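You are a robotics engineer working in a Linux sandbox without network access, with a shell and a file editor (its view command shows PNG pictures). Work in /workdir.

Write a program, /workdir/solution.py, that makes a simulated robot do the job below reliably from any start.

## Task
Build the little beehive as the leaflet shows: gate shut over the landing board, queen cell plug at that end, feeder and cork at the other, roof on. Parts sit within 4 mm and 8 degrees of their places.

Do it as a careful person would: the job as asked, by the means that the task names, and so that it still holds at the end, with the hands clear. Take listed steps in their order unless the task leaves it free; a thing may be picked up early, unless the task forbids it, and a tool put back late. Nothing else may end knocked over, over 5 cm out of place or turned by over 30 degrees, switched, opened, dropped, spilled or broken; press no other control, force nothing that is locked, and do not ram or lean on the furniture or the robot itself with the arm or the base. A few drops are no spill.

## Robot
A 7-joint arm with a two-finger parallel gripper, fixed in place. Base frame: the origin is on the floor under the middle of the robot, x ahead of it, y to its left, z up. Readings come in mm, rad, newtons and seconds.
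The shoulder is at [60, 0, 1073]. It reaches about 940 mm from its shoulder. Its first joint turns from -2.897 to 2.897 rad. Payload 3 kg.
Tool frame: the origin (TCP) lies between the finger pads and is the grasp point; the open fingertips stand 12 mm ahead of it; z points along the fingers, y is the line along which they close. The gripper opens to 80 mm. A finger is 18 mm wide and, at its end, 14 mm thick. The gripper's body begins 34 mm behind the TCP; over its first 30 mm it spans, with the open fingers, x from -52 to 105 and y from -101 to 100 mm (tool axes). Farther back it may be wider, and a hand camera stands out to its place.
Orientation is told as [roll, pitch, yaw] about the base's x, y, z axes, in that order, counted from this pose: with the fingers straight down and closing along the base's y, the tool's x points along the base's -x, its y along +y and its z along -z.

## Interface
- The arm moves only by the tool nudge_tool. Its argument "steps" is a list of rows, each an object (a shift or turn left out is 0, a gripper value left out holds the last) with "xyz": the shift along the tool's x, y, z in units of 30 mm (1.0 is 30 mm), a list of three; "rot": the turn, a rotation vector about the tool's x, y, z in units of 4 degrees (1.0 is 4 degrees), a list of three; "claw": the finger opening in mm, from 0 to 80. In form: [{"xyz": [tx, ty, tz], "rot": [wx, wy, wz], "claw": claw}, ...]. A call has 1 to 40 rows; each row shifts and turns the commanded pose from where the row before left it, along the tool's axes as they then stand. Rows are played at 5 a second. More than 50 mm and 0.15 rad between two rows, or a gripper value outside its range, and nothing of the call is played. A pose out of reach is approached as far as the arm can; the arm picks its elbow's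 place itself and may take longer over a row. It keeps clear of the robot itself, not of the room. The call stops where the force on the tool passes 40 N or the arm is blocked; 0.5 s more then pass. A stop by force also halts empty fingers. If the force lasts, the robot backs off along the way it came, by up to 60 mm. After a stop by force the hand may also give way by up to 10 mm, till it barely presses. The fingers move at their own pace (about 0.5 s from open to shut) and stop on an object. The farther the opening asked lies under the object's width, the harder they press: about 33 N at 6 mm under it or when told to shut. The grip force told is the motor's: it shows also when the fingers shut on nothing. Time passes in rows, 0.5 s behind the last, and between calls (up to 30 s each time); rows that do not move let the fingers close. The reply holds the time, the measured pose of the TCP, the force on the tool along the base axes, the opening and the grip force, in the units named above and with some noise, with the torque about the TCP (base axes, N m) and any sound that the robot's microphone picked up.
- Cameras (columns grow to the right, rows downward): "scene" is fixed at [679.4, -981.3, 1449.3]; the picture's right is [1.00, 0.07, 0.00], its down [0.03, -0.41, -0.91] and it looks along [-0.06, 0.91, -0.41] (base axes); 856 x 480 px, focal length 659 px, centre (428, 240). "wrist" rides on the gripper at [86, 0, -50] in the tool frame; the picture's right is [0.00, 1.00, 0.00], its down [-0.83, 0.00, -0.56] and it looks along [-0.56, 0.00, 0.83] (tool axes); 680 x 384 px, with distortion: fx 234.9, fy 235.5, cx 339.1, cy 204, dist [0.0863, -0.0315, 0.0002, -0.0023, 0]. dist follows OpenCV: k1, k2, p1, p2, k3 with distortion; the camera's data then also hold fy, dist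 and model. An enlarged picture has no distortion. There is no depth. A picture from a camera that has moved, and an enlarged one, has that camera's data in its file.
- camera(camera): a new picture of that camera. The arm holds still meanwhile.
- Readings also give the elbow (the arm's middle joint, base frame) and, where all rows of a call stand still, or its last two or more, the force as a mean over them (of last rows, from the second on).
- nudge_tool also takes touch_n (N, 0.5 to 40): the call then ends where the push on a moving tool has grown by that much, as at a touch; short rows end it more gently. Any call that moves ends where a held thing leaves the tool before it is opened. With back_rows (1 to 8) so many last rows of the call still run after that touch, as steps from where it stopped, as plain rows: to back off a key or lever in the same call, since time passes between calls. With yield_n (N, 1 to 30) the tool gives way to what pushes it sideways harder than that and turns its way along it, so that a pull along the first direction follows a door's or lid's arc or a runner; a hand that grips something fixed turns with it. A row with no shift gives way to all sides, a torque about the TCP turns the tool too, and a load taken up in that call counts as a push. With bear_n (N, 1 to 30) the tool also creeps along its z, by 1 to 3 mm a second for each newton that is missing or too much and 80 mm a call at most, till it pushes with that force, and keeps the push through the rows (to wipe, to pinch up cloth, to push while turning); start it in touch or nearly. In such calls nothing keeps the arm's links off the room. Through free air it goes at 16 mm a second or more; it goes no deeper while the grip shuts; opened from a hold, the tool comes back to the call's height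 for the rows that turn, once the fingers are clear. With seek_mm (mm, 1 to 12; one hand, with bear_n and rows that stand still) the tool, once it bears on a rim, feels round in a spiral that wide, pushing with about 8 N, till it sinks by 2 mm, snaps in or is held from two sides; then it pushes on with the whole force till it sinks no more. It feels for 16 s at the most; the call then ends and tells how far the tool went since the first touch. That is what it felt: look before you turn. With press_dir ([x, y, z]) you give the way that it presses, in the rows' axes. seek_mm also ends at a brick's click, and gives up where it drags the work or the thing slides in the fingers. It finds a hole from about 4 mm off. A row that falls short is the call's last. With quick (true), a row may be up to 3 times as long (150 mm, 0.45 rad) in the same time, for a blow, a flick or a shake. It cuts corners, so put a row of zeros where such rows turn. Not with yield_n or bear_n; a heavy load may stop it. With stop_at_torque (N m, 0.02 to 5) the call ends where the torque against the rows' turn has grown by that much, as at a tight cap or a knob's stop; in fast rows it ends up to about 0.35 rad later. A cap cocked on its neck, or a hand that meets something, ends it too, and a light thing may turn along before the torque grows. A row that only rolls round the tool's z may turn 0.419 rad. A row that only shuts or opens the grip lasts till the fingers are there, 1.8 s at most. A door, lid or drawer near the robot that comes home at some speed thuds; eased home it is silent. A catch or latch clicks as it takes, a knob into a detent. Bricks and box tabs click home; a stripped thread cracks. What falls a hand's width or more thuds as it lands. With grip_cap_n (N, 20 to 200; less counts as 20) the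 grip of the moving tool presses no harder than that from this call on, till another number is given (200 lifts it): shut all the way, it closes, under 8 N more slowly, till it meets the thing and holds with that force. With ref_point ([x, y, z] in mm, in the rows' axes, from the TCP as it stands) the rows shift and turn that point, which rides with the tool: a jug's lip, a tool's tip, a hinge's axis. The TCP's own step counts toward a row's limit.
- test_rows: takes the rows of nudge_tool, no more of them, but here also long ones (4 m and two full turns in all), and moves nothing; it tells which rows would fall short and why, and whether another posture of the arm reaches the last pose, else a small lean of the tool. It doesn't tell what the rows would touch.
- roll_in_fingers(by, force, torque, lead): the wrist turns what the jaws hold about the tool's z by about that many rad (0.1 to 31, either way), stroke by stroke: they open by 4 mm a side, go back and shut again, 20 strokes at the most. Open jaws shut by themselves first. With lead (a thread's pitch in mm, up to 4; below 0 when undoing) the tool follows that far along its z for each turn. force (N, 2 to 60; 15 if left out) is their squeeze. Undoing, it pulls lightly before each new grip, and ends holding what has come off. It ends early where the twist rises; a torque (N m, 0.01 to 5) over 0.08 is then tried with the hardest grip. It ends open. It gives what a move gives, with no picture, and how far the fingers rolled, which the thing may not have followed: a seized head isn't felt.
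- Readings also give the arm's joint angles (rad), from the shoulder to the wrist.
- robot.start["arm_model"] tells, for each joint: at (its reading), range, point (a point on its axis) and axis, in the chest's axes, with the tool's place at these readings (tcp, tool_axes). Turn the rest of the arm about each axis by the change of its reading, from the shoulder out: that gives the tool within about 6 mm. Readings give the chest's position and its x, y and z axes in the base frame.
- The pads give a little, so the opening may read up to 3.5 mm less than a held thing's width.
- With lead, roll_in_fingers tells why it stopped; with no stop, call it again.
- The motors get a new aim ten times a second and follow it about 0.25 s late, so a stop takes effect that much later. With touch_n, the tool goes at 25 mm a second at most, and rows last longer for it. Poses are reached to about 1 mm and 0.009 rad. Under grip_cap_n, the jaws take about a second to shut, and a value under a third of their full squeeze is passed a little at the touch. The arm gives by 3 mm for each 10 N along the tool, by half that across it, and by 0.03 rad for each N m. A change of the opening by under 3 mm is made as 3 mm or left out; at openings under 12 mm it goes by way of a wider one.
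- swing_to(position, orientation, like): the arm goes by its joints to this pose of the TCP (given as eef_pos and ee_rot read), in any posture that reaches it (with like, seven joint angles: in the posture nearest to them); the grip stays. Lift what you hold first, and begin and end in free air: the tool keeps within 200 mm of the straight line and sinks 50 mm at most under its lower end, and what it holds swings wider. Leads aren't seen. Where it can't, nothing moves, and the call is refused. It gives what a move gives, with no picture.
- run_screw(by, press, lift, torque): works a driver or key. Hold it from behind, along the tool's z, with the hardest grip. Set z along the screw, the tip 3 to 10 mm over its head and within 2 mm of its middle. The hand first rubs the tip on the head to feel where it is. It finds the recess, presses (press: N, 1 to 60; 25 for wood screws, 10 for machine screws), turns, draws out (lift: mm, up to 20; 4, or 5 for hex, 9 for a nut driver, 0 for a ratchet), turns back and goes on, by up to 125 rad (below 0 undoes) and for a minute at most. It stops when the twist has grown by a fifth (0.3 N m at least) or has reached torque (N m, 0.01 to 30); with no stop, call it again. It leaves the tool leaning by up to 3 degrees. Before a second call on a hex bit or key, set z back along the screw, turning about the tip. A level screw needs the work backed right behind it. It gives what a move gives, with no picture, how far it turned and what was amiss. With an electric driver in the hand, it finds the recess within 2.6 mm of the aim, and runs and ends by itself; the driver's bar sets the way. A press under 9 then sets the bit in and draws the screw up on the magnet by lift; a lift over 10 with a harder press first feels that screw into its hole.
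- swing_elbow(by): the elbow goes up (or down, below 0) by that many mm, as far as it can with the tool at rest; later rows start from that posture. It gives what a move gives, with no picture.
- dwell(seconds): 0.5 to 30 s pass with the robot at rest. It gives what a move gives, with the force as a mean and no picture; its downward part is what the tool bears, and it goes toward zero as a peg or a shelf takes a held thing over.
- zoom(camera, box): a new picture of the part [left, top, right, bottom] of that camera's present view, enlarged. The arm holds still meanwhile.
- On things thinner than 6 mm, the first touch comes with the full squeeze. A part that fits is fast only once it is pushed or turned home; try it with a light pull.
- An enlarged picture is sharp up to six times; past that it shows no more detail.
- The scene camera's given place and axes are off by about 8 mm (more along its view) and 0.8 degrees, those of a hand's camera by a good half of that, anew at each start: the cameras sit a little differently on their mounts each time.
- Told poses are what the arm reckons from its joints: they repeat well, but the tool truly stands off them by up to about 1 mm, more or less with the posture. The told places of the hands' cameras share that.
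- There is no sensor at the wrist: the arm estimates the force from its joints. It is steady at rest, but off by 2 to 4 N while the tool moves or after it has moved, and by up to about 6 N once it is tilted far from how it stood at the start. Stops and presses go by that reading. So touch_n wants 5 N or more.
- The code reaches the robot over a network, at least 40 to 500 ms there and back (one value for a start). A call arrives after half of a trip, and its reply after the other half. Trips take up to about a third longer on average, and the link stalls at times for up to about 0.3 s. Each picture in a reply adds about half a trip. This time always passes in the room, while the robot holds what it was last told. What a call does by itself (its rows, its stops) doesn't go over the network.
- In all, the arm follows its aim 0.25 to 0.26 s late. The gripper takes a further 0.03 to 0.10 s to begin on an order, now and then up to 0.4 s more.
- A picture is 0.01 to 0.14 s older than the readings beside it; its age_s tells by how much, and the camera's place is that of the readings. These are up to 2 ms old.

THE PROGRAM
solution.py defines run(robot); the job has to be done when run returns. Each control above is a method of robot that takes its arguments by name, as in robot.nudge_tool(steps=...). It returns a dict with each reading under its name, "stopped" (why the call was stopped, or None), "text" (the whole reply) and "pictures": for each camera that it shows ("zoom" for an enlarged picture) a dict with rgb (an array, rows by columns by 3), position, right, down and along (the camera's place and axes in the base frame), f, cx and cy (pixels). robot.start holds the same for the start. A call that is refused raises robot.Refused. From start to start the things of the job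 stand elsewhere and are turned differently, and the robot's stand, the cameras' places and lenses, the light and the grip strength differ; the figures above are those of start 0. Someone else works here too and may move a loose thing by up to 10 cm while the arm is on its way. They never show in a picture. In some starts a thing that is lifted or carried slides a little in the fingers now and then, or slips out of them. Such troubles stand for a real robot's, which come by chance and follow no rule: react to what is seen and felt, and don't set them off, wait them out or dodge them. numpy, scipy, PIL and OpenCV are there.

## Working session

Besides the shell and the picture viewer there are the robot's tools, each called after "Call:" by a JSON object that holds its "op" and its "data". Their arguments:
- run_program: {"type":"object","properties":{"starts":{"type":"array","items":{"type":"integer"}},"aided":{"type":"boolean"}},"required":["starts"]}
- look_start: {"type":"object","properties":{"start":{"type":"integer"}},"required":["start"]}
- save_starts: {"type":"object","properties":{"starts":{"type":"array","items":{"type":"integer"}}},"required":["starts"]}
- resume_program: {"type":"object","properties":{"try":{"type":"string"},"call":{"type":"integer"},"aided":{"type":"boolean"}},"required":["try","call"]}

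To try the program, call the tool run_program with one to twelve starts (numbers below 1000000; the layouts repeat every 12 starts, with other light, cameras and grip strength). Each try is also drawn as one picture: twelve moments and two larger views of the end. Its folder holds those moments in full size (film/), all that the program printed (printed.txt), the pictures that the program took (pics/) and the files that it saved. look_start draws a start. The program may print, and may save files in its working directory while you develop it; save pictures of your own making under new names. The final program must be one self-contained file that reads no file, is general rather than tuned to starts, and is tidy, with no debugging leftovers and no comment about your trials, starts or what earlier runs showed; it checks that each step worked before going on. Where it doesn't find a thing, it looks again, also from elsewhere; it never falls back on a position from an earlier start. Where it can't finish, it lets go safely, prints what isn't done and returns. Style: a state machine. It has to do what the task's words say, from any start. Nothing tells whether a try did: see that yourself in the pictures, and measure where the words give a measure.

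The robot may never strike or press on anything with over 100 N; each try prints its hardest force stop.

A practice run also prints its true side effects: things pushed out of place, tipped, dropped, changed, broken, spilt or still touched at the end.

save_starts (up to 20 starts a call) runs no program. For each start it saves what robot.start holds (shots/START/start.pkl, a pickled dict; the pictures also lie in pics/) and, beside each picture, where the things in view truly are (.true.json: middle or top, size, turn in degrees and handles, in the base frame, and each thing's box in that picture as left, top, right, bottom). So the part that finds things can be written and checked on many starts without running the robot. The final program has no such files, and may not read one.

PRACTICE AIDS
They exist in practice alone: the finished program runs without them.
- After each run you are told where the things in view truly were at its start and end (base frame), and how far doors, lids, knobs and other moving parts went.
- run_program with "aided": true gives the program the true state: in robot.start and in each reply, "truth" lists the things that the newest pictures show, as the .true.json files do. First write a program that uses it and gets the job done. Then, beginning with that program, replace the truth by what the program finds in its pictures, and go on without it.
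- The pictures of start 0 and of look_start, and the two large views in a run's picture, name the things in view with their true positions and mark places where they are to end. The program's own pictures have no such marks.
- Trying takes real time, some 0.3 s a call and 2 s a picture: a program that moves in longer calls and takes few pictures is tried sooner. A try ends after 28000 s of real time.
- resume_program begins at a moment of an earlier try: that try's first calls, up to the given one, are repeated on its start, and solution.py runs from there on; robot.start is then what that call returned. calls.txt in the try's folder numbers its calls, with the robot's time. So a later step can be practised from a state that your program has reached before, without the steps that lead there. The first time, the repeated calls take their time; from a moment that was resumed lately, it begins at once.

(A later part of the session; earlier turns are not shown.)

```bash
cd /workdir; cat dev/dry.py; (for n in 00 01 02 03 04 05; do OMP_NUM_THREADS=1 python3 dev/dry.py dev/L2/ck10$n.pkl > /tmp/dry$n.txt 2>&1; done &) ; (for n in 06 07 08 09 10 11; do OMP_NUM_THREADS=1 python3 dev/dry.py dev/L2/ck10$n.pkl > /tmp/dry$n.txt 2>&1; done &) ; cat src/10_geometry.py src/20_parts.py
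```

```text
exec(open('/workdir/dev/sim.py').read())
b=offline(sys.argv[1])
for st in STEPS:
    if st.name in b.built: continue
    loose=[x for x in b.scene.every(st.kind) if x not in b.built.values()]
    if not loose: print(st.name,'MISSING');break
    b.step=st;b.part=min(loose,key=b.effort)
    for it in range(8):
        B=b.berths();t0=time.time();r=b.planner.route(b.part,B,st.kind!='roof')
        if not r:
            d=next(filter(None,itertools.starmap(b.planner.dragging,b.planner.pulls(b.part,B))),None)
            if not d: print(st.name,'NO DRAG',b.part.middle);break
            print(st.name,'%.1fs drag'%(time.time()-t0),d[0].kind,d[2].round(),b.arm.polar(d[1]).round(1));d[0].pose=shift(*d[2]*.8)@d[0].pose;continue
        h,be=r;t=be.pose@h.pose
        if st.kind not in('side','blue','entrance','frame') or h.cost: print(st.name,'%.1fs'%(time.time()-t0),be.anchor and be.anchor.kind,'hold',HOLDS[st.kind].index(h),'cost %.1f %.1f'%(b.planner.pick_cost(b.part,b.part.pose,h),b.planner.place_cost(b.part,be,h)),b.arm.polar(b.part.pose@h.approach).round(1)[[1,3,4,5]],b.arm.polar(t).round(1)[[1,3,4,5]])
        b.part.pose=be.pose
        if be.anchor and be.anchor.kind!='stand': break
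    a,p=b.seat(st);b.part.pose=a.pose@p;b.built[st.name]=b.part;b.hive.riders.append(b.part)
"""Builds the little beehive.

Lengths are in mm, angles in degrees unless a name says otherwise, and poses
are 4x4 matrices.  Every part has a solid model that is fitted to the edges in
the wrist camera's pictures.  A state machine follows the leaflet's steps and
checks each one in a fresh picture before it goes on.
"""
import contextlib
import dataclasses
import functools
import heapq
import itertools

import cv2
import numpy as np
from scipy.optimize import least_squares
from scipy.spatial.transform import Rotation

# ---------------------------------------------------------------- geometry

UP = np.array([0.0, 0.0, 1.0])


def shift(x=0.0, y=0.0, z=0.0):
    pose = np.eye(4)
    pose[:3, 3] = x, y, z
    return pose


def twist(six):
    """The pose for a shift (mm) and a rotation vector (rad)."""
    pose = shift(*six[:3])
    pose[:3, :3] = Rotation.from_rotvec(six[3:]).as_matrix()
    return pose


def untwist(pose):
    return np.r_[pose[:3, 3], Rotation.from_matrix(pose[:3, :3]).as_rotvec()]


def turn(axis, degrees):
    i, j = {"x": (1, 2), "y": (2, 0), "z": (0, 1)}[axis]
    c, s = np.cos(np.radians(degrees)), np.sin(np.radians(degrees))
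    pose = np.eye(4)
    pose[i, i], pose[i, j], pose[j, i], pose[j, j] = c, -s, s, c
    return pose


def inv(pose):
    back = np.eye(4)
    back[:3, :3] = pose[:3, :3].T
    back[:3, 3] = -pose[:3, :3].T @ pose[:3, 3]
    return back


def apply(pose, points):
    return np.asarray(points, float) @ pose[:3, :3].T + pose[:3, 3]


def unit(vectors):
    return vectors / np.maximum(np.linalg.norm(vectors, axis=-1, keepdims=True), 1e-9)


def cross(a, b):
    return np.array([a[1] * b[2] - a[2] * b[1], a[2] * b[0] - a[0] * b[2], a[0] * b[1] - a[1] * b[0]])


def heading(vector):
    return np.degrees(np.arctan2(vector[1], vector[0]))


def angle_between(a, b):
    return np.degrees(np.arccos(np.clip(unit(a) @ unit(b), -1, 1)))


def apart(a, b):
    """The distance and the angle between two poses."""
    six = untwist(inv(a) @ b)
    return np.linalg.norm(six[:3]), np.degrees(np.linalg.norm(six[3:]))


def blend(a, b, share):
    """The pose on the straight way from a to b."""
    return a @ twist(untwist(inv(a) @ b) * share)


def raised(pose, height):
    return shift(z=height) @ pose


def levelled(pose):
    """The upright pose with the same place and heading."""
    return shift(*pose[:3, 3]) @ turn("z", heading(pose[:3, 0]))


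class Prism:
    """A convex outline drawn out along z, on the way to which it may grow or shrink by the taper."""

    def __init__(self, outline, bottom, top, paint, taper=1.0):
        self.outline, self.paint = np.array(outline, float), paint
        self.bottom, self.top, self.taper = bottom, top, taper
        self.round = len(outline) > 4
        foot = np.c_[self.outline, np.full(len(outline), bottom)]
        sides = unit(np.cross(np.roll(foot, -1, 0) - foot, foot * (taper - 1, taper - 1, 0) + (top - bottom) * UP))
        self.normals = np.vstack([sides, -UP, UP])
        self.offsets = np.r_[(sides * foot).sum(1), -bottom, top]

    def edges(self):
        """Yields the two ends, the two faces' normals and whether the edge is only a limb."""
        for k, here in enumerate(self.outline):
            there = self.outline[(k + 1) % len(self.outline)]
            side = self.normals[k]
            yield np.r_[here, self.bottom], np.r_[there, self.bottom], side, -UP, False
            yield np.r_[here * self.taper, self.top], np.r_[there * self.taper, self.top], side, UP, False
            before = self.normals[(k - 1) % len(self.outline)]
            yield np.r_[here, self.bottom], np.r_[here * self.taper, self.top], side, before, self.round

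    def faces(self, spacing):
        """Yields points spread over the faces, clear of the edges, each with its normal."""
        low, high = np.r_[self.outline.min(0), self.bottom], np.r_[self.outline.max(0), self.top]
        counts = np.maximum(np.round((high - low) / spacing), 1)
        grid = [a + (b - a) * (np.arange(n) + 0.5) / n for a, b, n in zip(low, high, counts)]
        for x, y in itertools.product(*grid[:2]):
            if (self.normals[:-2, :2] @ (x, y) < self.offsets[:-2] - 0.9).all():
                yield np.r_[x, y, self.bottom, -UP]
                yield np.r_[x, y, self.top, UP]
        for k in range(0, len(self.outline), 3 if self.round else 1):
            here, there = self.outline[k], self.outline[(k + 1) % len(self.outline)]
            count = max(1, round(np.linalg.norm(there - here) / spacing))
            for share, z in itertools.product((np.arange(count) + 0.5) / count, grid[2]):
                yield np.r_[here + share * (there - here), z, self.normals[k]]

    def distance(self, points):
        """A lower bound of the distance from the points; negative inside."""
        return (points @ self.normals.T - self.offsets).max(1)

    def hides(self, points, eye):
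        """Which points have this solid between them and the eye."""
        start = points @ self.normals.T - self.offsets + 0.15
        slope = (self.normals @ eye - self.offsets + 0.15) - start
        slope[abs(slope) < 1e-9] = 1e-9
        crossing = -start / slope
        enter = np.where(slope < 0, crossing, 0).max(1)
        leave = np.where(slope > 0, crossing, 1).min(1)
        return enter < leave


def box(x, y, z, paint=None):
    """A box from three ranges; a single number is a width about zero."""
    (x0, x1), (y0, y1), (z0, z1) = (sorted(r) if np.ndim(r) else (-r / 2, r / 2) for r in (x, y, z))
    return Prism([(x0, y0), (x1, y0), (x1, y1), (x0, y1)], z0, z1, paint)


def disc(diameter, z, paint=None, x=0.0, y=0.0, taper=1.0):
    around = np.linspace(0, 2 * np.pi, 24, endpoint=False)
    return Prism(np.c_[np.cos(around), np.sin(around)] * diameter / 2 + (x, y), *z, paint, taper)


def turned(profile, paint=None):
    """The solids of a turned piece, from its diameters at rising heights."""
    return [disc(a, (low, high), paint, taper=b / a) for (a, low), (b, high) in zip(profile, profile[1:])]


class Shape:
    """A union of prisms, with points along its outer edges, round its marks and over its skin."""

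    def __init__(self, solids, paint=None, marks=(), spacing=2.5):
        self.solids, self.marks = solids, marks
        rows = []
        for solid in list(solids) + list(marks):
            for a, b, first, second, limb in solid.edges():
                if solid in marks:
                    if second[2] < 1:
                        continue
                    first = UP
                count = max(1, int(round(np.linalg.norm(b - a) / spacing)))
                for share in (np.arange(count) + 0.5) / count:
                    rows.append(np.r_[a + share * (b - a), unit(b - a), first, second, limb])
        rows = np.array(rows)
        points, first, second = rows[:, :3], rows[:, 6:9], rows[:, 9:12]
        is_mark = (first == second).all(1)
        outer = np.ones(len(rows), bool)
        for probe in (first + second, first - 0.5 * second, second - 0.5 * first):
            outer &= self.distance(points + 0.1 * probe) > 0
        rows = rows[outer | is_mark]
        self.points, self.tangents = rows[:, :3], rows[:, 3:6]
        self.first, self.second, self.limb = rows[:, 6:9], rows[:, 9:12], rows[:, 12] > 0
        self.low, self.high = self.points.min(0), self.points.max(0)
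        self.middle = (self.low + self.high) / 2
        self.radius = np.linalg.norm(self.points - self.middle, axis=1).max()
        faces = [(row, solid.paint or paint) for solid in solids for row in solid.faces(3 * spacing)]
        rows = np.array([row for row, _ in faces])
        outer = self.distance(rows[:, :3] + 0.1 * rows[:, 3:]) > 0
        for mark in marks:
            outer &= mark.distance(rows[:, :3]) > 1
        self.skin, self.normals = rows[outer, :3], rows[outer, 3:]
        self.paints = np.array([name for _, name in faces])[outer]
        self.cloud = np.vstack([self.points[::2], self.skin])

    def distance(self, points):
        return np.min([solid.distance(points) for solid in self.solids], axis=0)

    def hides(self, points, eye):
        hidden = np.zeros(len(points), bool)
        rays = points - eye
        nearest = np.clip(rays @ (self.middle - eye) / (rays * rays).sum(1), 0, 1)
        near = np.linalg.norm(eye + nearest[:, None] * rays - self.middle, axis=1) < self.radius + 2
        if near.any():
            hidden[near] = np.any([solid.hides(points[near], eye) for solid in self.solids], axis=0)
        return hidden

    def facing(self, eye):
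        """Which edge points can show from the eye, if nothing is in between."""
        rays = eye - self.points
        first, second = (rays * self.first).sum(1) > 0, (rays * self.second).sum(1) > 0
        return np.where(self.limb, first != second, first | second)



def separation(a, a_pose, b, b_pose, limit):
    """How far two shapes are apart, up to the limit; negative where they overlap."""
    relative = inv(b_pose) @ a_pose
    if np.linalg.norm(apply(relative, a.middle) - b.middle) < a.radius + b.radius + limit:
        for points, shape in ((apply(relative, a.cloud), b), (apply(inv(relative), b.cloud), a)):
            near = points[((points > shape.low - max(limit, 0)) & (points < shape.high + max(limit, 0))).all(1)]
            if len(near):
                limit = min(limit, shape.distance(near).min())
    return limit

# ---------------------------------------------------------------- the kit

SIGNS = (1, -1)
RACKS = {"wall rack": {"blue": (0,), "side": (69.8, 139.9)}, "frame rack": {"frame": (-65, 0, 65)}}
RACKED, PEGS = ("side", "blue", "entrance", "frame"), ("plug", "cork")
SMALL = ("stand", *PEGS)
FLOOR_TOP, SIDE_TOP, POST_TOP, BLOCK_TOP = 24.0, 124.0, 152.0, 30.0


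def hive_shape():
    solids = [box(162, 178.2, (14, FLOOR_TOP)), box(100, (-119, -89.3), (16, FLOOR_TOP), "yellow")]
    post = [((57.3, 81), (65.3, 89.1)), ((72.3, 81), (59.3, 65.3)),
            ((51.3, 59.75), (59.3, 67.8)), ((51.3, 57.3), (80.3, 89.1))]
    for a, b, (x, y) in itertools.product(SIGNS, SIGNS, post):
        solids.append(box(np.multiply(x, a), np.multiply(y, b), (FLOOR_TOP, POST_TOP)))
    return Shape(solids, "pine")


def side_shape():
    ends = [-64.45] + [y + side for y in (-45, -15, 15, 45) for side in (-5.9, 5.9)] + [64.45]
    teeth = [box(ends[k:k + 2], 10.8, (90, 99.8)) for k in range(0, 10, 2)]
    return Shape([box(128.9, 10.8, (0, 90))] + teeth, "green")


def entrance_shape():
    solids = [box(112.9, 10.8, (14, 127.9))]
    for a in SIGNS:
        solids += [box((13 * a, 56.45 * a), 10.8, (0, 14)),
                   box((18.8 * a, 26 * a), (-11.9, -5.4), (0, 55.7), "metal"),
                   box((13 * a, 26 * a), (-14.6, -11.9), (0, 55.7), "metal")]
    return Shape(solids, "yellow", spacing=2)


def frame_shape():
    bars = [box((49 * a, 55 * a), 14, (0, 75)) for a in SIGNS]
    return Shape(bars + [box(110, 13.9, (75, 83.8)), box(142, 9.8, (76, 83.8)),
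                         box(98, 14, (0, 6)), box(98, 3, (6, 75), "wax")], "pine")


def feeder_shape():
    solids = [box(95, 15, (0, 2))]
    for a in SIGNS:
        solids += [box(99.4, (7.5 * a, 9.7 * a), (0, 83.8)), box((47.5 * a, 49.7 * a), 15, (0, 83.8)),
                   box((49.7 * a, 70.9 * a), 9.8, (76, 83.8))]
    return Shape(solids, "red")


def cover_shape():
    lips = [box((72.6 * a, 80.6 * a), 57.1, (0, 8)) for a in SIGNS]
    return Shape(lips + [box(161.2, 57.1, (8, 15.8))], "oak", [disc(12, (8, 15.8))])


def roof_shape():
    solids = [box(181, 197, (24, 27.8), "metal"), box(167, 183, (21, 24)), box(69.6, 15.6, (27.8, 52), "teak")]
    for a in SIGNS:
        solids += [box((83.5 * a, 90.5 * a), 197, (0, 24)), box(167, (91.5 * a, 98.5 * a), (0, 24))]
    return Shape(solids, "rust", spacing=3)


def stand_shape():
    screws = [disc(6.3, (0, 21.5), x=15 * a, y=9 * b) for a in SIGNS for b in SIGNS]
    return Shape([box(50, (3.3 * a, 15 * a), (0, 21.5)) for a in SIGNS], "pine", screws, spacing=2)


def block_shape():
    holes = [disc(12.5, (0, 29.8), x=30 * a) for a in SIGNS]
    screws = [disc(6.3, (0, 29.8), x=52 * a, y=10.8 * a) for a in SIGNS]
    return Shape([box(120, 36, (0, 29.8))], "pine", holes + screws)


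def rack_shape(width, ends):
    return Shape([box(width, ends[k:k + 2], (0, 18)) for k in range(0, len(ends), 2)], "pine", spacing=4)


SHAPES = {
    "hive": hive_shape(),
    "side": side_shape(),
    "entrance": entrance_shape(),
    "blue": Shape([box(112.9, 10.8, (0, 127.9))], "blue"),
    "gate": Shape([box(35.9, 5, (0, 89.8)), box(15.8, (-17.6, -2.5), (68, 87.7), "teak")], "metal", spacing=1.5),
    "frame": frame_shape(),
    "feeder": feeder_shape(),
    "cover": cover_shape(),
    "plug": Shape(turned([(20, 0), (20, 12), (17.8, 14)]) + turned([(10, -10), (11, -8), (11, 0)])
                  + turned([(4, -28), (8, -23), (8.6, -10)], "cell"), "amber", spacing=1.5),
    "cork": Shape(turned([(20.2, 0), (21, 10), (18, 14)]) + turned([(9.2, -8), (11, -5.5), (11, 0)]), "cork", spacing=1.5),
    "roof": roof_shape(),
    "stand": stand_shape(),
    "block": block_shape(),
    "wall rack": rack_shape(109, (-18.4, -6.5, 6.5, 63.3, 76.3, 133.2, 146.6, 214, 245, 256.4)),
    "frame rack": rack_shape(99, (-152, -140.4, -118.8, -73, -56.9, -8.1, 8.1, 56.9, 73.3, 84.7)),
    "leaflet": Shape([box(420, 2, (0, 306))], "metal", spacing=5),
    "easel": Shape([box(470, (-2, 22), (0, 330))], "metal", spacing=6),
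}


def laid(kind, axis="x", degrees=0, spin=0):
    """The pose of a thing that is spun and tipped over like this and rests on the plane z = 0."""
    pose = turn(axis, degrees) @ turn("z", spin)
    return raised(pose, -apply(pose, SHAPES[kind].points)[:, 2].min())


# How things stand on the table, and how else they may come to rest, the more usual ways first.
STANCES = {kind: np.eye(4) for kind in SHAPES}
STANCES.update(gate=laid("gate", "x", 77.5), plug=laid("plug", "x", 90), cork=laid("cork", "x", 90),
               leaflet=laid("leaflet", "x", -30))
RESTS = {kind: [stance] for kind, stance in STANCES.items()}
RESTS["gate"] += [laid("gate", "x", 100), laid("gate", "x", -90), np.eye(4), *(laid("gate", "x", 90, 57 * a) for a in SIGNS)]
RESTS["plug"] += [laid("plug", "x", angle) for angle in (76.3, 180)]
RESTS["cork"] += [laid("cork", "x", angle) for angle in (0, 55, 180)]
USUAL_RESTS = {"gate": 4, "wall rack": 0, "frame rack": 0}
ON_END = {"side": 90, "entrance": 90, "blue": 90, "frame": 78.1, "feeder": 74.4}
LEANS = {"gate": 3, "plug": 0.3, "cork": 0.3, "leaflet": 1, "side": 0.5, "entrance": 0.5, "blue": 0.5, "frame": 0.5}


def finger_solids(gap, margin=0.0):
    steps = ((0, 14.4, -6, 12, 18), (8, 18, -10, -6, 19), (10, 20.2, -14, -10, 19), (11, 22.3, -18, -14, 20),
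             (11, 25.5, -34, -18, 22))
    return [box(width + 2 * margin, np.multiply((gap / 2 + inner - margin, gap / 2 + outer + margin), a),
                (back - margin, front + margin))
            for a in SIGNS for inner, outer, back, front, width in steps]


@functools.lru_cache(None)
def hand_shape(gap):
    """The gripper in the tool frame, with its camera and the wrist behind it."""
    solids = [box(38, 202, (-64, -34)), box(58, 204, (-115, -64)), box((-53, -29), 26, (-81, -43)),
              box((70, 106), 26, (-84, -49)), box((28, 70), 12, (-100, -68)), disc(104, (-260, -115))]
    return Shape(solids + finger_solids(gap), spacing=4)


@functools.lru_cache(None)
def blind_shape(gap):
    """What the gripper hides from its own camera."""
    return Shape([box(42, 204, (-64, -32))] + finger_solids(gap, 1.5), spacing=20)
```

```bash
cd /workdir; cat src/30_arm.py src/40_vision.py
```

```text
# ---------------------------------------------------------------- the arm

DOWN = turn("y", 180)
UPPER_ARM, FOREARM, WRIST_OFFSET, HAND_LENGTH, LINK_RADIUS = 326.6, 392.8, 88.0, 207.0, 62.0
FOREARM_SKEW, STRUT_OFFSET, CLOSEST_WRIST = 0.212, 70.0, 290.0
FINGERTIP = 12.0
MAX_ROWS = 40


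class Setback(Exception):
    """A step did not work out and has to be begun again."""


def tool_pose(reply):
    return shift(*reply["eef_pos"]) @ twist(
        np.r_[0, 0, 0, Rotation.from_euler("xyz", reply["ee_rot"]).as_rotvec()]) @ DOWN


def rows_through(start, poses):
    rows = []
    for a, b in zip([start] + poses, poses):
        step = untwist(inv(a) @ b)
        rows.append({"xyz": (step[:3] / 30).tolist(), "rot": (np.degrees(step[3:]) / 4).tolist()})
    return rows


def divide(start, poses, step, angle=7.5):
    """The way through the poses in steps no longer than given."""
    way = []
    for a, b in zip([start] + poses, poses):
        distance, rotation = apart(a, b)
        count = int(np.ceil(max(distance / step, rotation / angle) - 1e-6))
        way += [blend(a, b, (k + 1) / count) for k in range(count)]
    return way or poses[-1:]


class Arm:
    """Moves the tool through poses in the base frame and keeps the latest readings."""

    def __init__(self, robot):
        self.robot = robot
        self.shoulder = np.add(robot.start["chest position"], robot.start["arm_model"]["point"][0])
        self.note(robot.start)
        self.aim = self.pose

    def note(self, reply):
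        self.pose = tool_pose(reply)
        self.gap = reply["finger_gap"]
        self.force = np.array(reply["ft_force"])
        self.joints, self.elbow = np.array(reply["joint angles"]), np.array(reply["elbow"])
        self.stopped = reply["stopped"]

    def follow(self, way, rest=0, **options):
        """Plays one row for each pose; tells whether the tool got to the last."""
        way = way + way[-1:] * rest
        for first in range(0, len(way), MAX_ROWS):
            part = way[first:first + MAX_ROWS]
            start = self.aim
            reply = self.robot.nudge_tool(steps=rows_through(start, part), **options)
            self.note(reply)
            distance, rotation = apart(self.pose, part[-1])
            short = "out of reach" in reply["text"] and (distance > 3 or rotation > 1.5)
            self.aim = self.pose if self.stopped or short else part[-1]
            if self.stopped and "row's line" in self.stopped:
                self.aim = min(divide(start, part, 0.25, 1), key=lambda pose: np.linalg.norm(pose[:3, 3] - self.pose[:3, 3]))
            if self.stopped or short or distance > 15 or rotation > 5:
                log("  off", self.polar(part[-1]), six(inv(part[-1]) @ self.pose), np.round(self.leeway(part[-1])), self.joints)
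                return False
        return True

    def move(self, *poses, speed=150, rest=0, **options):
        """Goes straight from pose to pose."""
        return self.follow(divide(self.aim, list(poses), speed / 5), rest, **options)

    def go(self, *poses, **options):
        """A move that has to arrive."""
        if not self.move(*poses, **options):
            raise Setback(f"the arm did not arrive ({self.stopped or 'out of reach'})")

    def feel(self, pose, force=6, speed=20):
        """Goes straight towards the pose until something is touched."""
        length = apart(self.aim, pose)[0]
        near = blend(self.aim, pose, max(0, 1 - 9 / max(length, 1)))
        way = divide(self.aim, [near], speed / 5) if length > 9 else []
        return self.follow(way + divide(near, [pose], 1.5), touch_n=force)

    def fingers(self, opening, **options):
        self.note(self.robot.nudge_tool(steps=[{"claw": float(np.clip(opening, 0, 80))}], **options))

    def raise_elbow(self):
        """Brings the elbow back up if it has drifted to the side."""
        if np.linalg.norm(self.elbow - self.shoulder - self.posture(self.pose)[1]) > 35:
            log("  elbow", self.joints, (self.elbow - self.shoulder - self.posture(self.pose)[1]).round())
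            self.note(self.robot.swing_elbow(by=300))
            log("  elbow", self.joints, (self.elbow - self.shoulder - self.posture(self.pose)[1]).round())

    def untwine(self):
        """Takes the arm, by its joints, out of a twisted posture; the tool must be high over everything."""
        bearing, _, height, *_ = self.polar(self.pose)
        pose = self.from_polar([bearing, 560, height, 0, 0, 45])
        orientation = Rotation.from_matrix((pose @ DOWN)[:3, :3]).as_euler("xyz")
        self.note(self.robot.swing_to(position=pose[:3, 3].tolist(), orientation=orientation.tolist(),
                                      like=[np.radians(bearing), 0.1, 0, 2, 0, 1.1, -0.8]))
        self.aim = self.pose

    def posture(self, pose):
        """The wrist and the elbow, seen from the shoulder, and the axes of the forearm and of the wrist's hinge."""
        axis = pose[:3, 2]
        flange = pose[:3, 3] - HAND_LENGTH * axis - self.shoulder
        hinge = unit(cross(UP, flange))
        for _ in range(3):
            wrist = flange - WRIST_OFFSET * unit(cross(axis, hinge))
            length, left = np.linalg.norm(wrist), unit(cross(UP, wrist))
            slope = np.arccos(min(1, (FOREARM ** 2 + length ** 2 - UPPER_ARM ** 2) / (2 * FOREARM * length)))
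            link, forearm = ((np.cos(angle) * wrist + np.sin(angle) * cross(left, wrist)) / length
                             for angle in (slope, slope + FOREARM_SKEW))
            hinge = cross(forearm, axis)
            hinge = unit(hinge + (0.1 + max(0, -hinge @ left)) * left)
        return wrist, wrist - FOREARM * link, forearm, hinge

    def leeway(self, pose):
        """How far the arm is, in mm or degrees, from being stretched, from being cramped and from its last joint's stops."""
        wrist, _, forearm, hinge = self.posture(pose)
        axis, left, length = pose[:3, 2], unit(cross(UP, wrist)), np.linalg.norm(wrist)
        bend = np.degrees(np.arctan2(cross(forearm, axis) @ left, forearm @ axis))
        cramp = min(length - CLOSEST_WRIST, bend + 18, 12 + 1.5 * max(bend, 0) - np.degrees(abs(np.arcsin(axis @ left))))
        roll = self.polar(pose)[5]
        roll += (np.degrees(np.arctan2(pose[:3, 0] @ -hinge, pose[:3, 1] @ hinge)) - roll + 180) % 360 - 180
        return UPPER_ARM + FOREARM - length, cramp, 164 - abs(roll - 45)

    def links(self, pose):
        """Points along the middle of the forearm and of the strut on its left side."""
        wrist, elbow, forearm, hinge = self.posture(pose)
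        strut = wrist + STRUT_OFFSET * hinge
        return self.shoulder + np.vstack([np.linspace(wrist, elbow, 10), np.linspace(strut, strut - 150 * forearm, 5)])

    def polar(self, pose):
        """Bearing, radius, height, the lean in the frame of that bearing, and the roll about the tool."""
        offset = pose[:3, 3] - self.shoulder
        bearing = heading(offset)
        local = turn("z", -bearing) @ pose
        axis = cross(-UP, local[:3, 2])
        lean = unit(axis) * np.radians(angle_between(-UP, local[:3, 2]))
        roll = heading((inv(twist(np.r_[0, 0, 0, lean])) @ local @ DOWN)[:3, 0])
        return np.array([bearing, np.hypot(*offset[:2]), pose[2, 3], lean[0], lean[1], (roll + 135) % 360 - 135])

    def from_polar(self, values):
        bearing, radius, height, lean_x, lean_y, roll = values
        return (shift(*self.shoulder[:2]) @ turn("z", bearing) @ shift(radius, 0, height)
                @ twist([0, 0, 0, lean_x, lean_y, 0]) @ turn("z", roll) @ DOWN)

    def within_reach(self, pose, spare=12):
        """The pose, moved towards the robot or away from it as far as it has to be."""
        values = self.polar(pose)
        while self.leeway(self.from_polar(values))[1] < 0 and values[1] < 700:
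            values[1] += 10
        while self.leeway(self.from_polar(values))[0] < spare and values[1] > 300:
            values[1] -= 5
        return self.from_polar(values)

    def arc(self, start, goal):
        """Poses on a way round the shoulder that keeps the last joint within its range."""
        a, b = self.polar(start), self.polar(goal)
        change = b - a
        length = np.linalg.norm([np.radians(change[0]) * (a[1] + b[1]) / 2, change[1], change[2]])
        count = int(np.ceil(max(length / 130, abs(change[5]) / 35, np.linalg.norm(change[3:5]) / 0.4, 1e-6)))
        return [self.within_reach(self.from_polar(a + change * k / count), 6) for k in range(1, count)] + [goal]

    def can_follow(self, poses):
        """Asks the robot whether it would reach the poses, one after the other."""
        try:
            reply = self.robot.test_rows(steps=rows_through(self.aim, poses[:MAX_ROWS]))
        except self.robot.Refused:
            return False
        return "would fall short" not in reply

# ---------------------------------------------------------------- pictures

PIXEL_CENTRE = 0.5


def camera_pose(picture):
    left, _, right = np.linalg.svd(np.c_[picture["right"], picture["down"], picture["along"]])
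    pose = shift(*picture["position"])
    pose[:3, :3] = left @ right
    return pose


class Camera:
    """The wrist camera: where it is told to sit on the tool, and how it truly stands off that."""

    def __init__(self, robot, arm):
        self.robot, self.arm = robot, arm
        self.lens = robot.start["pictures"]["wrist"]
        self.size = np.array(self.lens["rgb"].shape[1::-1], float)
        self.seat = inv(arm.pose) @ camera_pose(self.lens)
        self.seats = [untwist(self.seat)]
        self.error = np.eye(4)
        self.table_tone = np.zeros(3)

    def shoot(self, points=None):
        """An enlarged picture round the points, or of nearly all that is in view."""
        low, high = np.array([70.0, 20.0]), self.size - (70, 56)
        if points is not None:
            local = apply(inv(self.arm.aim @ self.seat @ self.error), points)
            spots = local[:, :2] / np.maximum(local[:, 2:], 10) * self.lens["f"] + (self.lens["cx"], self.lens["cy"])
            low, high = (np.clip(corner, (70, 5), self.size - (70, 40)) for corner in (spots.min(0), spots.max(0)))
        half = self.size / 2 * np.clip(((high - low) / self.size).max() * 1.08, 0.25, 0.9)
        middle = np.clip((low + high) / 2, half + 0.5, self.size - half - 0.5)
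        reply = self.robot.zoom(camera="wrist", box=np.r_[middle - half, middle + half].tolist())
        view = View(reply["pictures"]["zoom"], self, self.arm.gap)
        if len(self.seats) < 14:
            self.seats.append(untwist(inv(self.arm.pose) @ view.told))
            self.seat = twist(np.mean(self.seats, axis=0))
        self.arm.aim = view.tool
        return view


class View:
    """One picture with its camera."""

    def __init__(self, picture, camera, gap):
        self.camera, self.hand = camera, blind_shape(round(gap))
        self.told = camera_pose(picture)
        self.focal = picture["f"]
        self.centre = np.array([picture["cx"], picture["cy"]]) - PIXEL_CENTRE
        self.image = cv2.GaussianBlur(picture["rgb"].astype(np.float32), (0, 0), 0.7)
        self.size = np.array(self.image.shape[1::-1])
        self.paintings = {}

    def tones(self):
        """The picture's tones, about as sharp as a chart can hold."""
        return tone(cv2.GaussianBlur(self.image, (0, 0), self.focal / 500))

    def mask(self, bodies):
        """White where the picture shows neither the fingers nor the bodies, else black."""
        mask = np.full(self.image.shape[:2], 255, np.uint8)
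        for shape, pose in [(self.hand, self.tool)] + [(body.shape, body.pose_in(self)) for body in bodies]:
            for solid in shape.solids:
                corners = apply(pose, [(x, y, z) for x, y in solid.outline for z in (solid.bottom, solid.top)])
                if apply(inv(self.pose), corners)[:, 2].min() > 5:
                    cv2.fillConvexPoly(mask, cv2.convexHull(self.project(corners)[0].astype(np.int32)), 0)
        return mask

    def painted(self, paint):
        if paint not in self.paintings:
            self.paintings[paint] = np.uint8(255 * likeness(self.tones - np.float32(self.camera.table_tone), paint))
        return self.paintings[paint]

    @property
    def pose(self):
        return self.told @ self.camera.error

    @property
    def tool(self):
        return self.told @ inv(self.camera.seat)

    def project(self, points):
        """The points' pixels, and whether they lie in the picture."""
        local = apply(inv(self.pose), points)
        spots = local[..., :2] / np.maximum(local[..., 2:], 1) * self.focal + self.centre
        return spots, (local[..., 2] > 15) & (spots > 3).all(-1) & (spots < self.size - 4).all(-1)

    def shows(self, points, bodies):
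        """Which points lie in the picture and are hidden neither by the hand nor by the bodies."""
        seen = self.project(points)[1]
        for shape, pose in [(self.hand, self.tool)] + [(body.shape, body.pose_in(self)) for body in bodies]:
            if seen.any():
                back = inv(pose)
                seen[seen] = ~shape.hides(apply(back, points[seen]), apply(back, self.pose[:3, 3]))
        return seen

    def sample(self, spots):
        spots = np.asarray(spots, np.float32)
        return cv2.remap(self.image, spots[..., 0], spots[..., 1], cv2.INTER_CUBIC, borderMode=cv2.BORDER_REPLICATE)


class Body:
    """A thing in the room.  While it is held, its pose is told in the tool frame."""

    def __init__(self, kind, pose=np.eye(4)):
        self.kind, self.shape, self.pose = kind, SHAPES[kind], pose
        self.held = self.lost = False
        self.riders = []

    @property
    def middle(self):
        return apply(self.pose, self.shape.middle)

    @property
    def pivot(self):
        return shift() if self.held else shift(*self.middle)

    def base_in(self, view):
        return view.tool if self.held else np.eye(4)

    def pose_in(self, view):
        return self.base_in(view) @ self.pose

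    def put(self, pose):
        """Gives the body a new pose and takes along what is built onto it."""
        change = pose @ inv(self.pose)
        for body in [self, *self.riders]:
            body.pose = twist(untwist(change @ body.pose))

    def twin(self, pose):
        """A body like this one, with all that is built onto it, at another pose."""
        twin = Body(self.kind, pose)
        twin.riders = [Body(rider.kind, pose @ inv(self.pose) @ rider.pose) for rider in self.riders]
        return twin

    def adjust(self, six):
        self.put(self.pivot @ twist(six) @ inv(self.pivot) @ self.pose)

# ---------------------------------------------------------------- fitting models to pictures

PROFILE_STEP = 0.5


def spread(x, y, z, about_x, about_y, about_z):
    """How unsure a pose is, in mm and degrees."""
    return np.r_[x, y, z, np.radians([about_x, about_y, about_z])]


def on_table(distance, angle):
    return spread(distance, distance, 0.2, 0.02, 0.02, angle)


class Outline:
    """The edges that a body should show in a view, and the contrast that is found across them."""

    def __init__(self, body, view, others):
        self.body, self.view = body, view
        pose = body.pose_in(view)
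        seen = body.shape.facing(apply(inv(pose), view.pose[:3, 3]))
        seen[seen] = view.shows(apply(pose, body.shape.points[seen]), {body, *others})
        self.points, self.tangents = body.shape.points[seen], body.shape.tangents[seen]
        spots, ahead = self.spots(), self.spots(0.5)
        clear = np.linalg.norm(ahead - spots, axis=1) > 0.12 * view.focal / self.local()[:, 2]
        self.points, self.tangents = self.points[clear], self.tangents[clear]

    def local(self):
        return apply(inv(self.view.pose) @ self.body.pose_in(self.view), self.points)

    def spots(self, along=0.0):
        return self.view.project(apply(self.body.pose_in(self.view), self.points + along * self.tangents))[0]

    def scan(self, reach):
        """Reads the picture across every edge point, so many pixels to both sides."""
        self.start = self.spots()
        along = unit(self.spots(0.5) - self.start)
        self.across = np.c_[-along[:, 1], along[:, 0]]
        steps = np.arange(-np.ceil(reach) - 1, np.ceil(reach) + 1.1, PROFILE_STEP)
        line = self.start[:, None] + steps[:, None] * self.across[:, None]
        left, middle, right = (self.view.sample(line + side * along[:, None]) for side in (-1.2, 0, 1.2))
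        mean = (left + middle + right) / 3
        self.steps = steps[1:-1]
        self.slope = np.linalg.norm(mean[:, 2:] - mean[:, :-2], axis=2)
        skew = np.linalg.norm(left - right, axis=2)[:, 1:-1] / 2.4
        contrast = np.maximum(self.slope - 1.2 * skew, 0) / (mean[:, 1:-1].mean(2) + 40)
        peaks = (self.slope >= np.roll(self.slope, 1, 1)) & (self.slope > np.roll(self.slope, -1, 1))
        peaks[:, [0, -1]] = False
        self.strength = np.where(peaks, contrast ** 2 / (contrast ** 2 + 0.035 ** 2), 0).astype(np.float32)

    def offsets(self, width):
        """How far across each point the likeliest edge lies, and how much it counts."""
        now = ((self.spots() - self.start) * self.across).sum(1)
        merit = self.strength * np.exp(-0.5 * ((self.steps - now[:, None]) / width) ** 2)
        rows, best = np.arange(len(now)), np.clip(merit.argmax(1), 1, len(self.steps) - 2)
        before, peak, after = (self.slope[rows, best + k] for k in (-1, 0, 1))
        fine = np.clip((before - after) / np.minimum(before - 2 * peak + after, -1e-6), -1, 1) * PROFILE_STEP / 2
        return self.steps[best] + fine - now, self.strength[rows, best]

    def rates(self, mover):
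        """How the points move across their edges with the mover's pose and with the camera's."""
        local = self.local()
        pull = np.c_[self.across, -(self.across * local[:, :2]).sum(1) / local[:, 2]] * self.view.focal / local[:, 2:]
        to_pivot = inv(mover.base_in(self.view) @ mover.pivot) @ self.view.pose
        turned = pull @ to_pivot[:3, :3].T
        return np.c_[turned, np.cross(apply(to_pivot, local), turned)], -np.c_[pull, np.cross(local, pull)]


def outlines_of(body, views, others):
    group = [body, *body.riders]
    lines = [Outline(member, view, [*others, *group]) for member in group for view in views]
    return [line for line in lines if len(line.points) >= 8]


def feel_out(body, views, others, doubt):
    """Tries many poses round the body's present one and moves it to the one with most edges."""
    lines = outlines_of(body, views, others)
    if not lines:
        return
    for line in lines:
        line.scan(1)
    rates = np.vstack([line.rates(body)[0] for line in lines]) * doubt
    reach = np.clip(2.5 * np.quantile(np.linalg.norm(rates, axis=1), 0.9), 4, 70)
    for line in lines:
        line.scan(reach)
    random = np.random.default_rng(0)
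    picks = random.permutation(len(rates))[:350]
    strength, rates = np.vstack([line.strength for line in lines])[picks], rates[picks].astype(np.float32)
    strength[:, [0, -1]] = 0
    tries, width = np.vstack([np.zeros(6), random.normal(size=(4000, 6))]), 0.3
    for _ in range(6):
        blur = max(0.8, width * reach / 8) / PROFILE_STEP
        soft = cv2.GaussianBlur(strength, (0, 1), blur) * blur * np.sqrt(2 * np.pi)
        columns = (tries.astype(np.float32) @ rates.T / PROFILE_STEP + soft.shape[1] / 2).astype(int)
        found = np.minimum(soft, 1)[np.arange(len(rates)), np.clip(columns, 0, soft.shape[1] - 1)]
        best = tries[np.argsort(0.004 * (tries ** 2).sum(1) - found.mean(1))[:40]]
        tries, width = np.vstack([best, np.repeat(best, 25, 0) + width * random.normal(size=(1000, 6))]), width * 0.6
    body.adjust(best[0] * doubt)


def settle(doubts, views, others, camera_doubt=None):
    """Least squares on the nearest edges for the poses of the bodies and, if asked, for the camera's seat."""
    bodies, camera = list(doubts), views[0].camera
    scales = np.concatenate(list(doubts.values()) + [np.zeros(6) if camera_doubt is None else camera_doubt])
    total = np.zeros(len(scales))
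    for widths in ((2.0, 1.5, 1.2), (1.0, 0.8, 0.8)):
        lines = [(body, line) for body in bodies for line in outlines_of(body, views, [*others, *bodies])]
        for _, line in lines:
            line.scan(3 * widths[0])
        for width in widths:
            matrix, vector = np.eye(len(scales)), -total
            for body, line in lines:
                offsets, weights = line.offsets(width)
                weights = weights / (1 + (offsets / (0.6 * width)) ** 2) * 2
                first = 6 * bodies.index(body)
                rates = np.zeros((len(offsets), len(scales)))
                rates[:, first:first + 6], rates[:, -6:] = line.rates(body)
                rates *= scales
                matrix, vector = matrix + rates.T @ (rates * weights[:, None]), vector + rates.T @ (offsets * weights)
            step = np.linalg.solve(matrix, vector)
            total = total + step
            for body, six in zip(bodies, (step * scales).reshape(-1, 6)):
                body.adjust(six)
            camera.error = camera.error @ twist((step * scales)[-6:])


def edge_share(body, views, others):
    """The share of the body's edges that the pictures have where they should be."""
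    found = []
    for line in outlines_of(body, views, others):
        line.scan(3)
        offsets, weights = line.offsets(1.0)
        found.append(weights * np.exp(-0.5 * (offsets / 0.9) ** 2))
    return float(np.concatenate(found).mean()) if found else 0.0


def fit(body, views, others, doubt):
    """Moves the body to where the pictures show it; tells how well it fits there."""
    feel_out(body, views, others, doubt)
    settle({body: doubt}, views, others)
    return edge_share(body, views, others)


def fit_either(body, views, others, narrow, wide, margin=0.07):
    """Fits the body within the narrow doubt, unless the wide one does better by the margin; tells whether it did."""
    start = body.pose
    share, pose = fit(body, views, others, narrow), body.pose
    body.put(start)
    if fit(body, views, others, wide) > share + margin:
        return True
    body.put(pose)
    return False
```

```bash
cd /workdir; cat src/50_search.py
```

```text
# ---------------------------------------------------------------- searching the table

CELL, LAYER = 2.5, 6.0

# Tones of upward faces relative to the table's (redness, yellowness, brightness) and how much they vary.
PAINTS = {
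    "table": ((0.0, 0.0, -0.1), (0.08, 0.12, 0.35)),
    "pine": ((-0.10, -0.01, 0.44), (0.05, 0.07, 0.25)),
    "oak": ((0.01, 0.14, 0.26), (0.05, 0.08, 0.2)),
    "teak": ((0.08, 0.04, -0.21), (0.08, 0.1, 0.3)),
    "cork": ((0.0, 0.04, 0.46), (0.05, 0.07, 0.3)),
    "amber": ((-0.03, 0.98, 0.17), (0.1, 0.4, 0.6)),
    "cell": ((0.03, 0.28, 0.23), (0.07, 0.14, 0.35)),
    "metal": ((-0.22, -0.29, 0.45), (0.09, 0.11, 0.7)),
    "green": ((-0.66, -0.17, 0.02), (0.17, 0.15, 0.6)),
    "blue": ((-0.66, -0.68, 0.07), (0.17, 0.17, 0.6)),
    "red": ((0.56, -0.14, -0.32), (0.2, 0.15, 0.6)),
    "rust": ((0.42, -0.08, -0.3), (0.2, 0.15, 0.6)),
    "yellow": ((-0.06, 0.72, 0.25), (0.1, 0.25, 0.6)),
    "wax": ((-0.1, 0.45, 0.3), (0.1, 0.2, 0.5)),
}


def tone(rgb):
    """Redness and yellowness, largely free of shading, and brightness."""
    red, green, blue = np.moveaxis(np.log(np.maximum(rgb, 0) + 4), -1, 0)
    light = (red + green + blue) / 3
    return np.stack([red - green + 0.15 * light, green - blue + 0.15 * light, light], -1)


def likeness(tones, paint):
    middle, width = np.float32(PAINTS[paint])
    return np.exp(-0.5 * (((tones - middle) / width) ** 2).sum(-1))


def paint_share(body, views, others):
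    """How much of the body's skin has the right colour in the pictures."""
    found = []
    for view in views:
        pose = body.pose_in(view)
        points, normals = apply(pose, body.shape.skin), body.shape.normals @ pose[:3, :3].T
        seen = (unit(view.pose[:3, 3] - points) * normals).sum(1) > 0.25
        seen[seen] = view.shows(points[seen], {body, *others})
        if seen.any():
            tones = tone(view.sample(view.project(points[seen])[0][None])[0]) - view.camera.table_tone
            tones[:, 2] += 0.5 * (1 - normals[seen, 2])
            found += [likeness(tones[body.shape.paints[seen] == paint], paint) for paint in set(body.shape.paints)]
    return float(np.concatenate(found).mean()) if found else 0.0


@functools.lru_cache(None)
def stencil(kind, way):
    """What shows of a resting thing from straight above: its edges, its skin and the table round it."""
    shape, rest = SHAPES[kind], RESTS[kind][way]
    eye = apply(inv(rest), 5000 * UP)
    edges = shape.facing(eye) & ~shape.hides(shape.points, eye) & (abs(shape.tangents @ rest[2, :3]) < 0.95)
    skin = (shape.normals @ rest[2, :3] > 0.4) & ~shape.hides(shape.skin, eye)
    picks = []
    for shown, points, count in ((edges, shape.points, 56), (skin, shape.skin, 32)):
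        shown = np.flatnonzero(shown & (apply(rest, points)[:, 2] < POST_TOP + 5))
        picks.append(np.random.default_rng(0).permutation(shown)[:count])
    centre = shift(*-apply(rest, shape.middle)[:2]) @ rest
    low, high = apply(centre, shape.points).min(0)[:2] - 9, apply(centre, shape.points).max(0)[:2] + 9
    ring = [(*low + (high - low) * np.array(share) / 4, 0) for share in itertools.product(range(5), repeat=2)
            if {0, 4} & set(share)]
    return (centre, apply(centre, shape.points[picks[0]]), shape.tangents[picks[0]] @ rest[:3, :3].T,
            np.vstack([apply(centre, shape.skin[picks[1]]), ring]), [*shape.paints[picks[1]], *["table"] * len(ring)])


class Chart:
    """What several views show on level planes over a square of the table, but for the known bodies."""

    def __init__(self, views, known, middle, half, table):
        self.views, self.table = views, table
        self.masks = [cv2.erode(view.mask(known), np.ones((5, 5))) for view in views]
        self.corner, self.count = np.array(middle[:2]) - half, int(2 * half / CELL)
        self.maps = {}

    def warp(self, view, image, height):
        plane = inv(view.pose) @ shift(*self.corner, self.table + height)
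        lens = np.array([[view.focal, 0, view.centre[0]], [0, view.focal, view.centre[1]], [0, 0, 1]])
        matrix = lens @ (plane[:3, [0, 1, 3]] * (CELL, CELL, 1))
        return cv2.warpPerspective(image, matrix, (self.count, self.count), flags=cv2.INTER_LINEAR | cv2.WARP_INVERSE_MAP)

    def mean(self, level, draw):
        """The mean over the views of what draw makes of each."""
        masks = [self.warp(view, mask, level * LAYER) == 255 for view, mask in zip(self.views, self.masks)]
        count = np.sum(masks, axis=0, dtype=np.float32) + 0.7
        return sum(draw(view) * mask for view, mask in zip(self.views, masks)) / count

    def painted(self, level, paint):
        if (level, paint) not in self.maps:
            self.maps[level, paint] = self.mean(
                level, lambda view: np.float32(self.warp(view, view.painted(paint), level * LAYER)) / 255)
        return self.maps[level, paint]

    def edges(self, level):
        """The strength of edges, as two maps for the cosine and the sine of twice their normal's heading."""
        def draw(view):
            flat = self.warp(view, view.tones, level * LAYER)
            dx, dy = (cv2.Sobel(flat, -1, *order, scale=0.125) for order in ((1, 0), (0, 1)))
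            xx, yy, xy = (cv2.transform(a * b, np.ones((1, 3))) for a, b in ((dx, dx), (dy, dy), (dx, dy)))
            return np.array([xx - yy, 2 * xy]) / (xx + yy + 0.05 ** 2)

        if (level, "edges") not in self.maps:
            self.maps[level, "edges"] = [cv2.GaussianBlur(part, (0, 0), 0.8) for part in self.mean(level, draw)]
        return self.maps[level, "edges"]

    def add(self, total, image, offset, weight):
        x, y = np.round(offset[:2] / CELL).astype(int)
        if max(abs(x), abs(y)) < self.count:
            rows, columns = (slice(max(0, -k), self.count - max(0, k)) for k in (y, x))
            total[rows, columns] += np.float32(weight) * image[rows.start + y:rows.stop + y, columns.start + x:columns.stop + x]

    def candidates(self, kind, way, count):
        """The likeliest poses of a thing that rests in this way."""
        centre, edges, tangents, skin, paints = stencil(kind, way)
        best, best_yaw = np.full((2, self.count, self.count), -9, np.float32)
        steps = int(np.clip(np.linalg.norm(edges[:, :2], axis=1).max() * 0.8, 24, 90))
        for yaw in np.arange(steps) * 360 / steps:
            total = np.zeros_like(best)
            for point, tangent in zip(apply(turn("z", yaw), edges), tangents):
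                double = np.radians(2 * (heading(tangent) + yaw + 90))
                for image, weight in zip(self.edges(round(point[2] / LAYER)), (np.cos(double), np.sin(double))):
                    self.add(total, image, point, weight / len(edges))
            for point, paint in zip(apply(turn("z", yaw), skin), paints):
                self.add(total, self.painted(round(point[2] / LAYER), paint), point, 1.2 / len(skin))
            best_yaw[total > best], best = yaw, np.maximum(best, total)
        for _ in range(count):
            y, x = np.unravel_index(best.argmax(), best.shape)
            yield shift(*self.corner + np.array([x, y]) * CELL, self.table) @ turn("z", best_yaw[y, x]) @ centre
            cv2.circle(best, (int(x), int(y)), 5 if kind in SMALL else 8, -9, -1)


class Clues:
    """What one view shows of a shape's paints and of edges, and how far off the known bodies are in it."""

    def __init__(self, view, shape, others, near):
        self.view, self.eye, picks = view, view.pose[:3, 3], np.random.default_rng(0).permutation
        skin = picks(len(shape.skin))[:80]
        edges = np.r_[picks(np.flatnonzero(~shape.limb))[:50], picks(np.flatnonzero(shape.limb))[:100]]
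        self.limb, grain = shape.limb[edges], view.focal / np.linalg.norm(self.eye - near)
        self.points = np.vstack([shape.skin[skin], shape.points[edges], shape.points[edges] + shape.tangents[edges]]) - shape.middle
        self.normals = np.vstack([shape.normals[skin], shape.first[edges], shape.second[edges]])
        self.parts = np.cumsum([len(skin), len(edges)])
        paints, self.layers = np.unique(shape.paints[skin], return_inverse=True)
        tones = view.tones - np.float32(view.camera.table_tone)
        self.paints = np.array([cv2.GaussianBlur(
            (np.maximum(likeness(tones, paint), likeness(tones + np.float32(0.6 * UP), paint)) - 0.3)
            * (view.mask([body for body in others if paint in body.shape.paints]) > 0), (0, 0), 1.5) for paint in paints])
        slopes = cv2.Sobel(view.tones, -1, 1, 0, scale=0.125) + 1j * cv2.Sobel(view.tones, -1, 0, 1, scale=0.125)
        edges = (slopes ** 2).sum(2) / ((abs(slopes) ** 2).sum(2) + 0.04 ** 2)
        self.edges = cv2.GaussianBlur(edges.real, (0, 0), 2) + 1j * cv2.GaussianBlur(edges.imag, (0, 0), 2)
        known = np.vstack([apply(body.pose, body.shape.cloud) for body in others])
        pixels, inside = view.project(known)
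        self.depth = np.full(view.image.shape[:2], 999, np.float32)
        np.minimum.at(self.depth, tuple(pixels[inside].astype(int).T[::-1]), np.linalg.norm(known[inside] - self.eye, axis=1))
        self.depth = np.where(view.mask(others), 999, cv2.erode(self.depth, np.ones([int(9 * grain)] * 2))) * (view.mask([]) > 0)

    def worth(self, middles, turns):
        """How well the view bears out each of many poses, given by the middle and the transposed rotation."""
        spots = middles[:, None] + self.points @ turns
        pixels, inside = self.view.project(spots)
        x, y = np.moveaxis(pixels * inside[..., None], -1, 0).astype(int)
        seen = inside & (np.linalg.norm(spots - self.eye, axis=2) < self.depth[y, x])
        facing = np.maximum((turns @ unit(self.eye - middles)[..., None])[..., 0] @ self.normals.T, 0)
        skin, edge, ahead = np.split(np.arange(len(self.points)), self.parts)
        along = unit(pixels[:, ahead] - pixels[:, edge]) @ (1, -1j)
        edges = -(self.edges[y[:, edge], x[:, edge]] * along ** 2).real - 0.1
        first, second = facing[:, edge] > 0, facing[:, ahead] > 0
        edges *= seen[:, edge] * np.where(self.limb, 3 * (first != second), first | second)
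        return (3 * (self.paints[self.layers, y[:, skin], x[:, skin]] * seen[:, skin] * facing[:, skin]).mean(1)
                + edges.sum(1) / 25)


def tumbles(shape, views, others, low, high, count=10):
    """The poses, tilted in any way and with the middle between the corners, that the views bear out best."""
    random, clues = np.random.default_rng(0), [Clues(view, shape, others, (low + high) / 2) for view in views]

    def worth(middles, turns):
        turns = turns.inv().as_matrix()
        sunk = np.maximum(low[2] - middles[:, 2] - (turns[..., 2] @ clues[0].points.T).min(1), 0)
        return np.mean([clue.worth(middles, turns) for clue in clues], axis=0) - sunk / 100

    middles, turns = random.uniform(low, high, (12000, 3)), Rotation.random(12000, random)
    best = np.argsort(-worth(middles, turns))
    for width, keep in zip(np.geomspace(1, 0.08, 24), np.geomspace(250, 30, 24).astype(int)):
        picks = np.repeat(best[:keep], 16)
        steps = random.normal(size=(len(picks), 6)) * width * spread(*[shape.radius / 6] * 3, 20, 20, 20)
        steps[::16] = 0
        middles, turns = middles[picks] + steps[:, :3], Rotation.from_rotvec(steps[:, 3:]) * turns[picks]
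        scores = worth(middles, turns)
        best = scores.reshape(-1, 16).argmax(1) + 16 * np.arange(keep)
        best = best[np.argsort(-scores[best])]
    poses = []
    for pose in (twist(np.r_[middles[k], turns[k].as_rotvec()]) for k in best):
        if all(max(apart(pose, other)) > 10 for other in poses):
            poses.append(pose)
    return [pose @ shift(*-shape.middle) for pose in poses[:count]]


def merit_of(body, views, others):
    """How well edges and colours bear the body's pose out: about 1 if they do, under 0.5 if not."""
    others = [other for other in {*others, *body.riders} if other is not body]
    shown = max([view.shows(apply(body.pose_in(view), body.shape.points), others).sum() for view in views] + [0])
    enough = min(0.35 * len(body.shape.points), 120)
    paint = paint_share(body, views, others)
    vivid = min(1, paint / 0.3) if body.kind == "plug" else 1
    return (edge_share(body, views, others) + 0.5 * paint) * min(1, shown / enough) * vivid


def best_views(body, views, others, count):
    """The views that show most of the body."""
    points = apply(body.pose, body.shape.points[::5])
    worth = [view.shows(points, others).mean() * view.focal / np.linalg.norm(view.pose[:3, 3] - body.middle)
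             for view in views]
    return [views[k] for k in np.argsort(worth)[::-1][:count] if worth[k] > 0.1 * max(worth)]


def guesses(kind, chart, others, count, fallen):
    """Poses worth trying: in the holders that the thing belongs in, and wherever the chart suggests."""
    for other in others:
        if other.kind == "block" and kind in PEGS:
            yield from (other.pose @ shift(30 * side, 0, BLOCK_TOP) for side in SIGNS)
        if {other.kind, kind} == {"gate", "stand"} and other.pose[2, 2] > 0.9:
            yield from (levelled(other.pose) @ turn("z", yaw) for yaw in (0, 180))
        for slot, yaw in itertools.product(RACKS.get(kind, {}).get(other.kind, ()), (0, 180)):
            yield levelled(other.pose) @ turn("z", yaw) @ shift(y=-slot)
    for way in range(len(RESTS[kind]) if fallen else USUAL_RESTS.get(kind, 1)):
        for pose in chart.candidates(kind, way, count + (5 if kind in ("hive", "leaflet", *SMALL) else 2)):
            yield pose
            if kind in ("gate", *PEGS):
                middle = shift(*apply(pose, SHAPES[kind].middle))
                yield middle @ turn("z", 180) @ inv(middle) @ pose


def search(model, chart, others, count=1, fallen=False):
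    """The things like the model that fit the chart's views best, each with its merit."""
    kind, tried = model.kind, []
    for pose in guesses(kind, chart, others, count, fallen):
        body = model.twin(pose)
        views = best_views(body, chart.views, others, 4)
        if not views:
            continue
        fit(body, views, others, spread(4, 4, 1.5, *[LEANS.get(kind, 0.1)] * 2, 4))
        rise = apply(body.pose, body.shape.points)[:, 2].min() - apply(pose, body.shape.points)[:, 2].min()
        gaps = {other: separation(body.shape, body.pose, other.shape, other.pose, 12) for other in others}
        if all(gap > -4 for other, gap in gaps.items() if other.kind != "block" or kind not in PEGS):
            on_easel = any(gap < 12 for other, gap in gaps.items() if other.kind == "easel" and kind == "gate")
            tried.append((merit_of(body, views, others) - 0.06 * max(0, abs(rise) - 2.5) - 0.35 * on_easel, body))
    found = []
    for merit, body in sorted(tried, key=lambda pair: -pair[0]):
        if all(np.linalg.norm(body.middle - other.middle) > 40 for _, other in found):
            found.append((merit, body))
    return found[:count]


def uncovered(body, others):
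    """The share of the body that has nothing over it."""
    points, sky = apply(body.pose, body.shape.points[::5]), body.middle + 2000 * UP
    return 1 - np.any([other.shape.hides(apply(inv(other.pose), points), apply(inv(other.pose), sky)) for other in others], 0).mean()


def search_fallen(model, views, others, low, high):
    """Ways in which a thing like the model may lie, lean or hang between the corners, each with its merit."""
    found = []
    for pose in tumbles(model.shape, views, others, low, high):
        body = model.twin(pose)
        for doubt in (4, 2):
            fit(body, views, others, spread(*[doubt] * 6))
        if body.kind in PEGS:
            body.pose = body.pose @ turn("z", heading(body.pose[2]) - 90)
        if body.kind == "blue" and body.pose[2, 2] < 0:
            body.pose = body.pose @ shift(z=body.shape.high[2]) @ turn("x", 180)
        gap = apply(body.pose, body.shape.points)[:, 2].min() - low[2]
        for other in others:
            gap = separation(body.shape, body.pose, other.shape, other.pose, gap)
        found.append((merit_of(body, views, others) - 0.05 * np.clip(abs(gap) - 2.5, 0, 8), body))
    return found


def face_rails(wall, views, others):
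    """Turns the entrance wall's model round if the rails show on its plain face."""
    spots = np.array([(22 * a, -5.6, z) for a in SIGNS for z in (30, 37, 44, 51)])
    yellow = []
    for side in SIGNS:
        points, found = apply(wall.pose, spots * (1, side, 1)), [0.35]
        plain = Body("blue", wall.pose)
        for view in views:
            seen = view.shows(points, [plain, *(body for body in others if body is not wall)])
            if seen.any():
                tones = tone(view.sample(view.project(points[seen])[0][None])[0]) - view.camera.table_tone
                found += list(tones[:, 1])
        yellow.append(np.mean(found))
    if yellow[0] > yellow[1]:
        wall.pose = wall.pose @ turn("z", 180)
```

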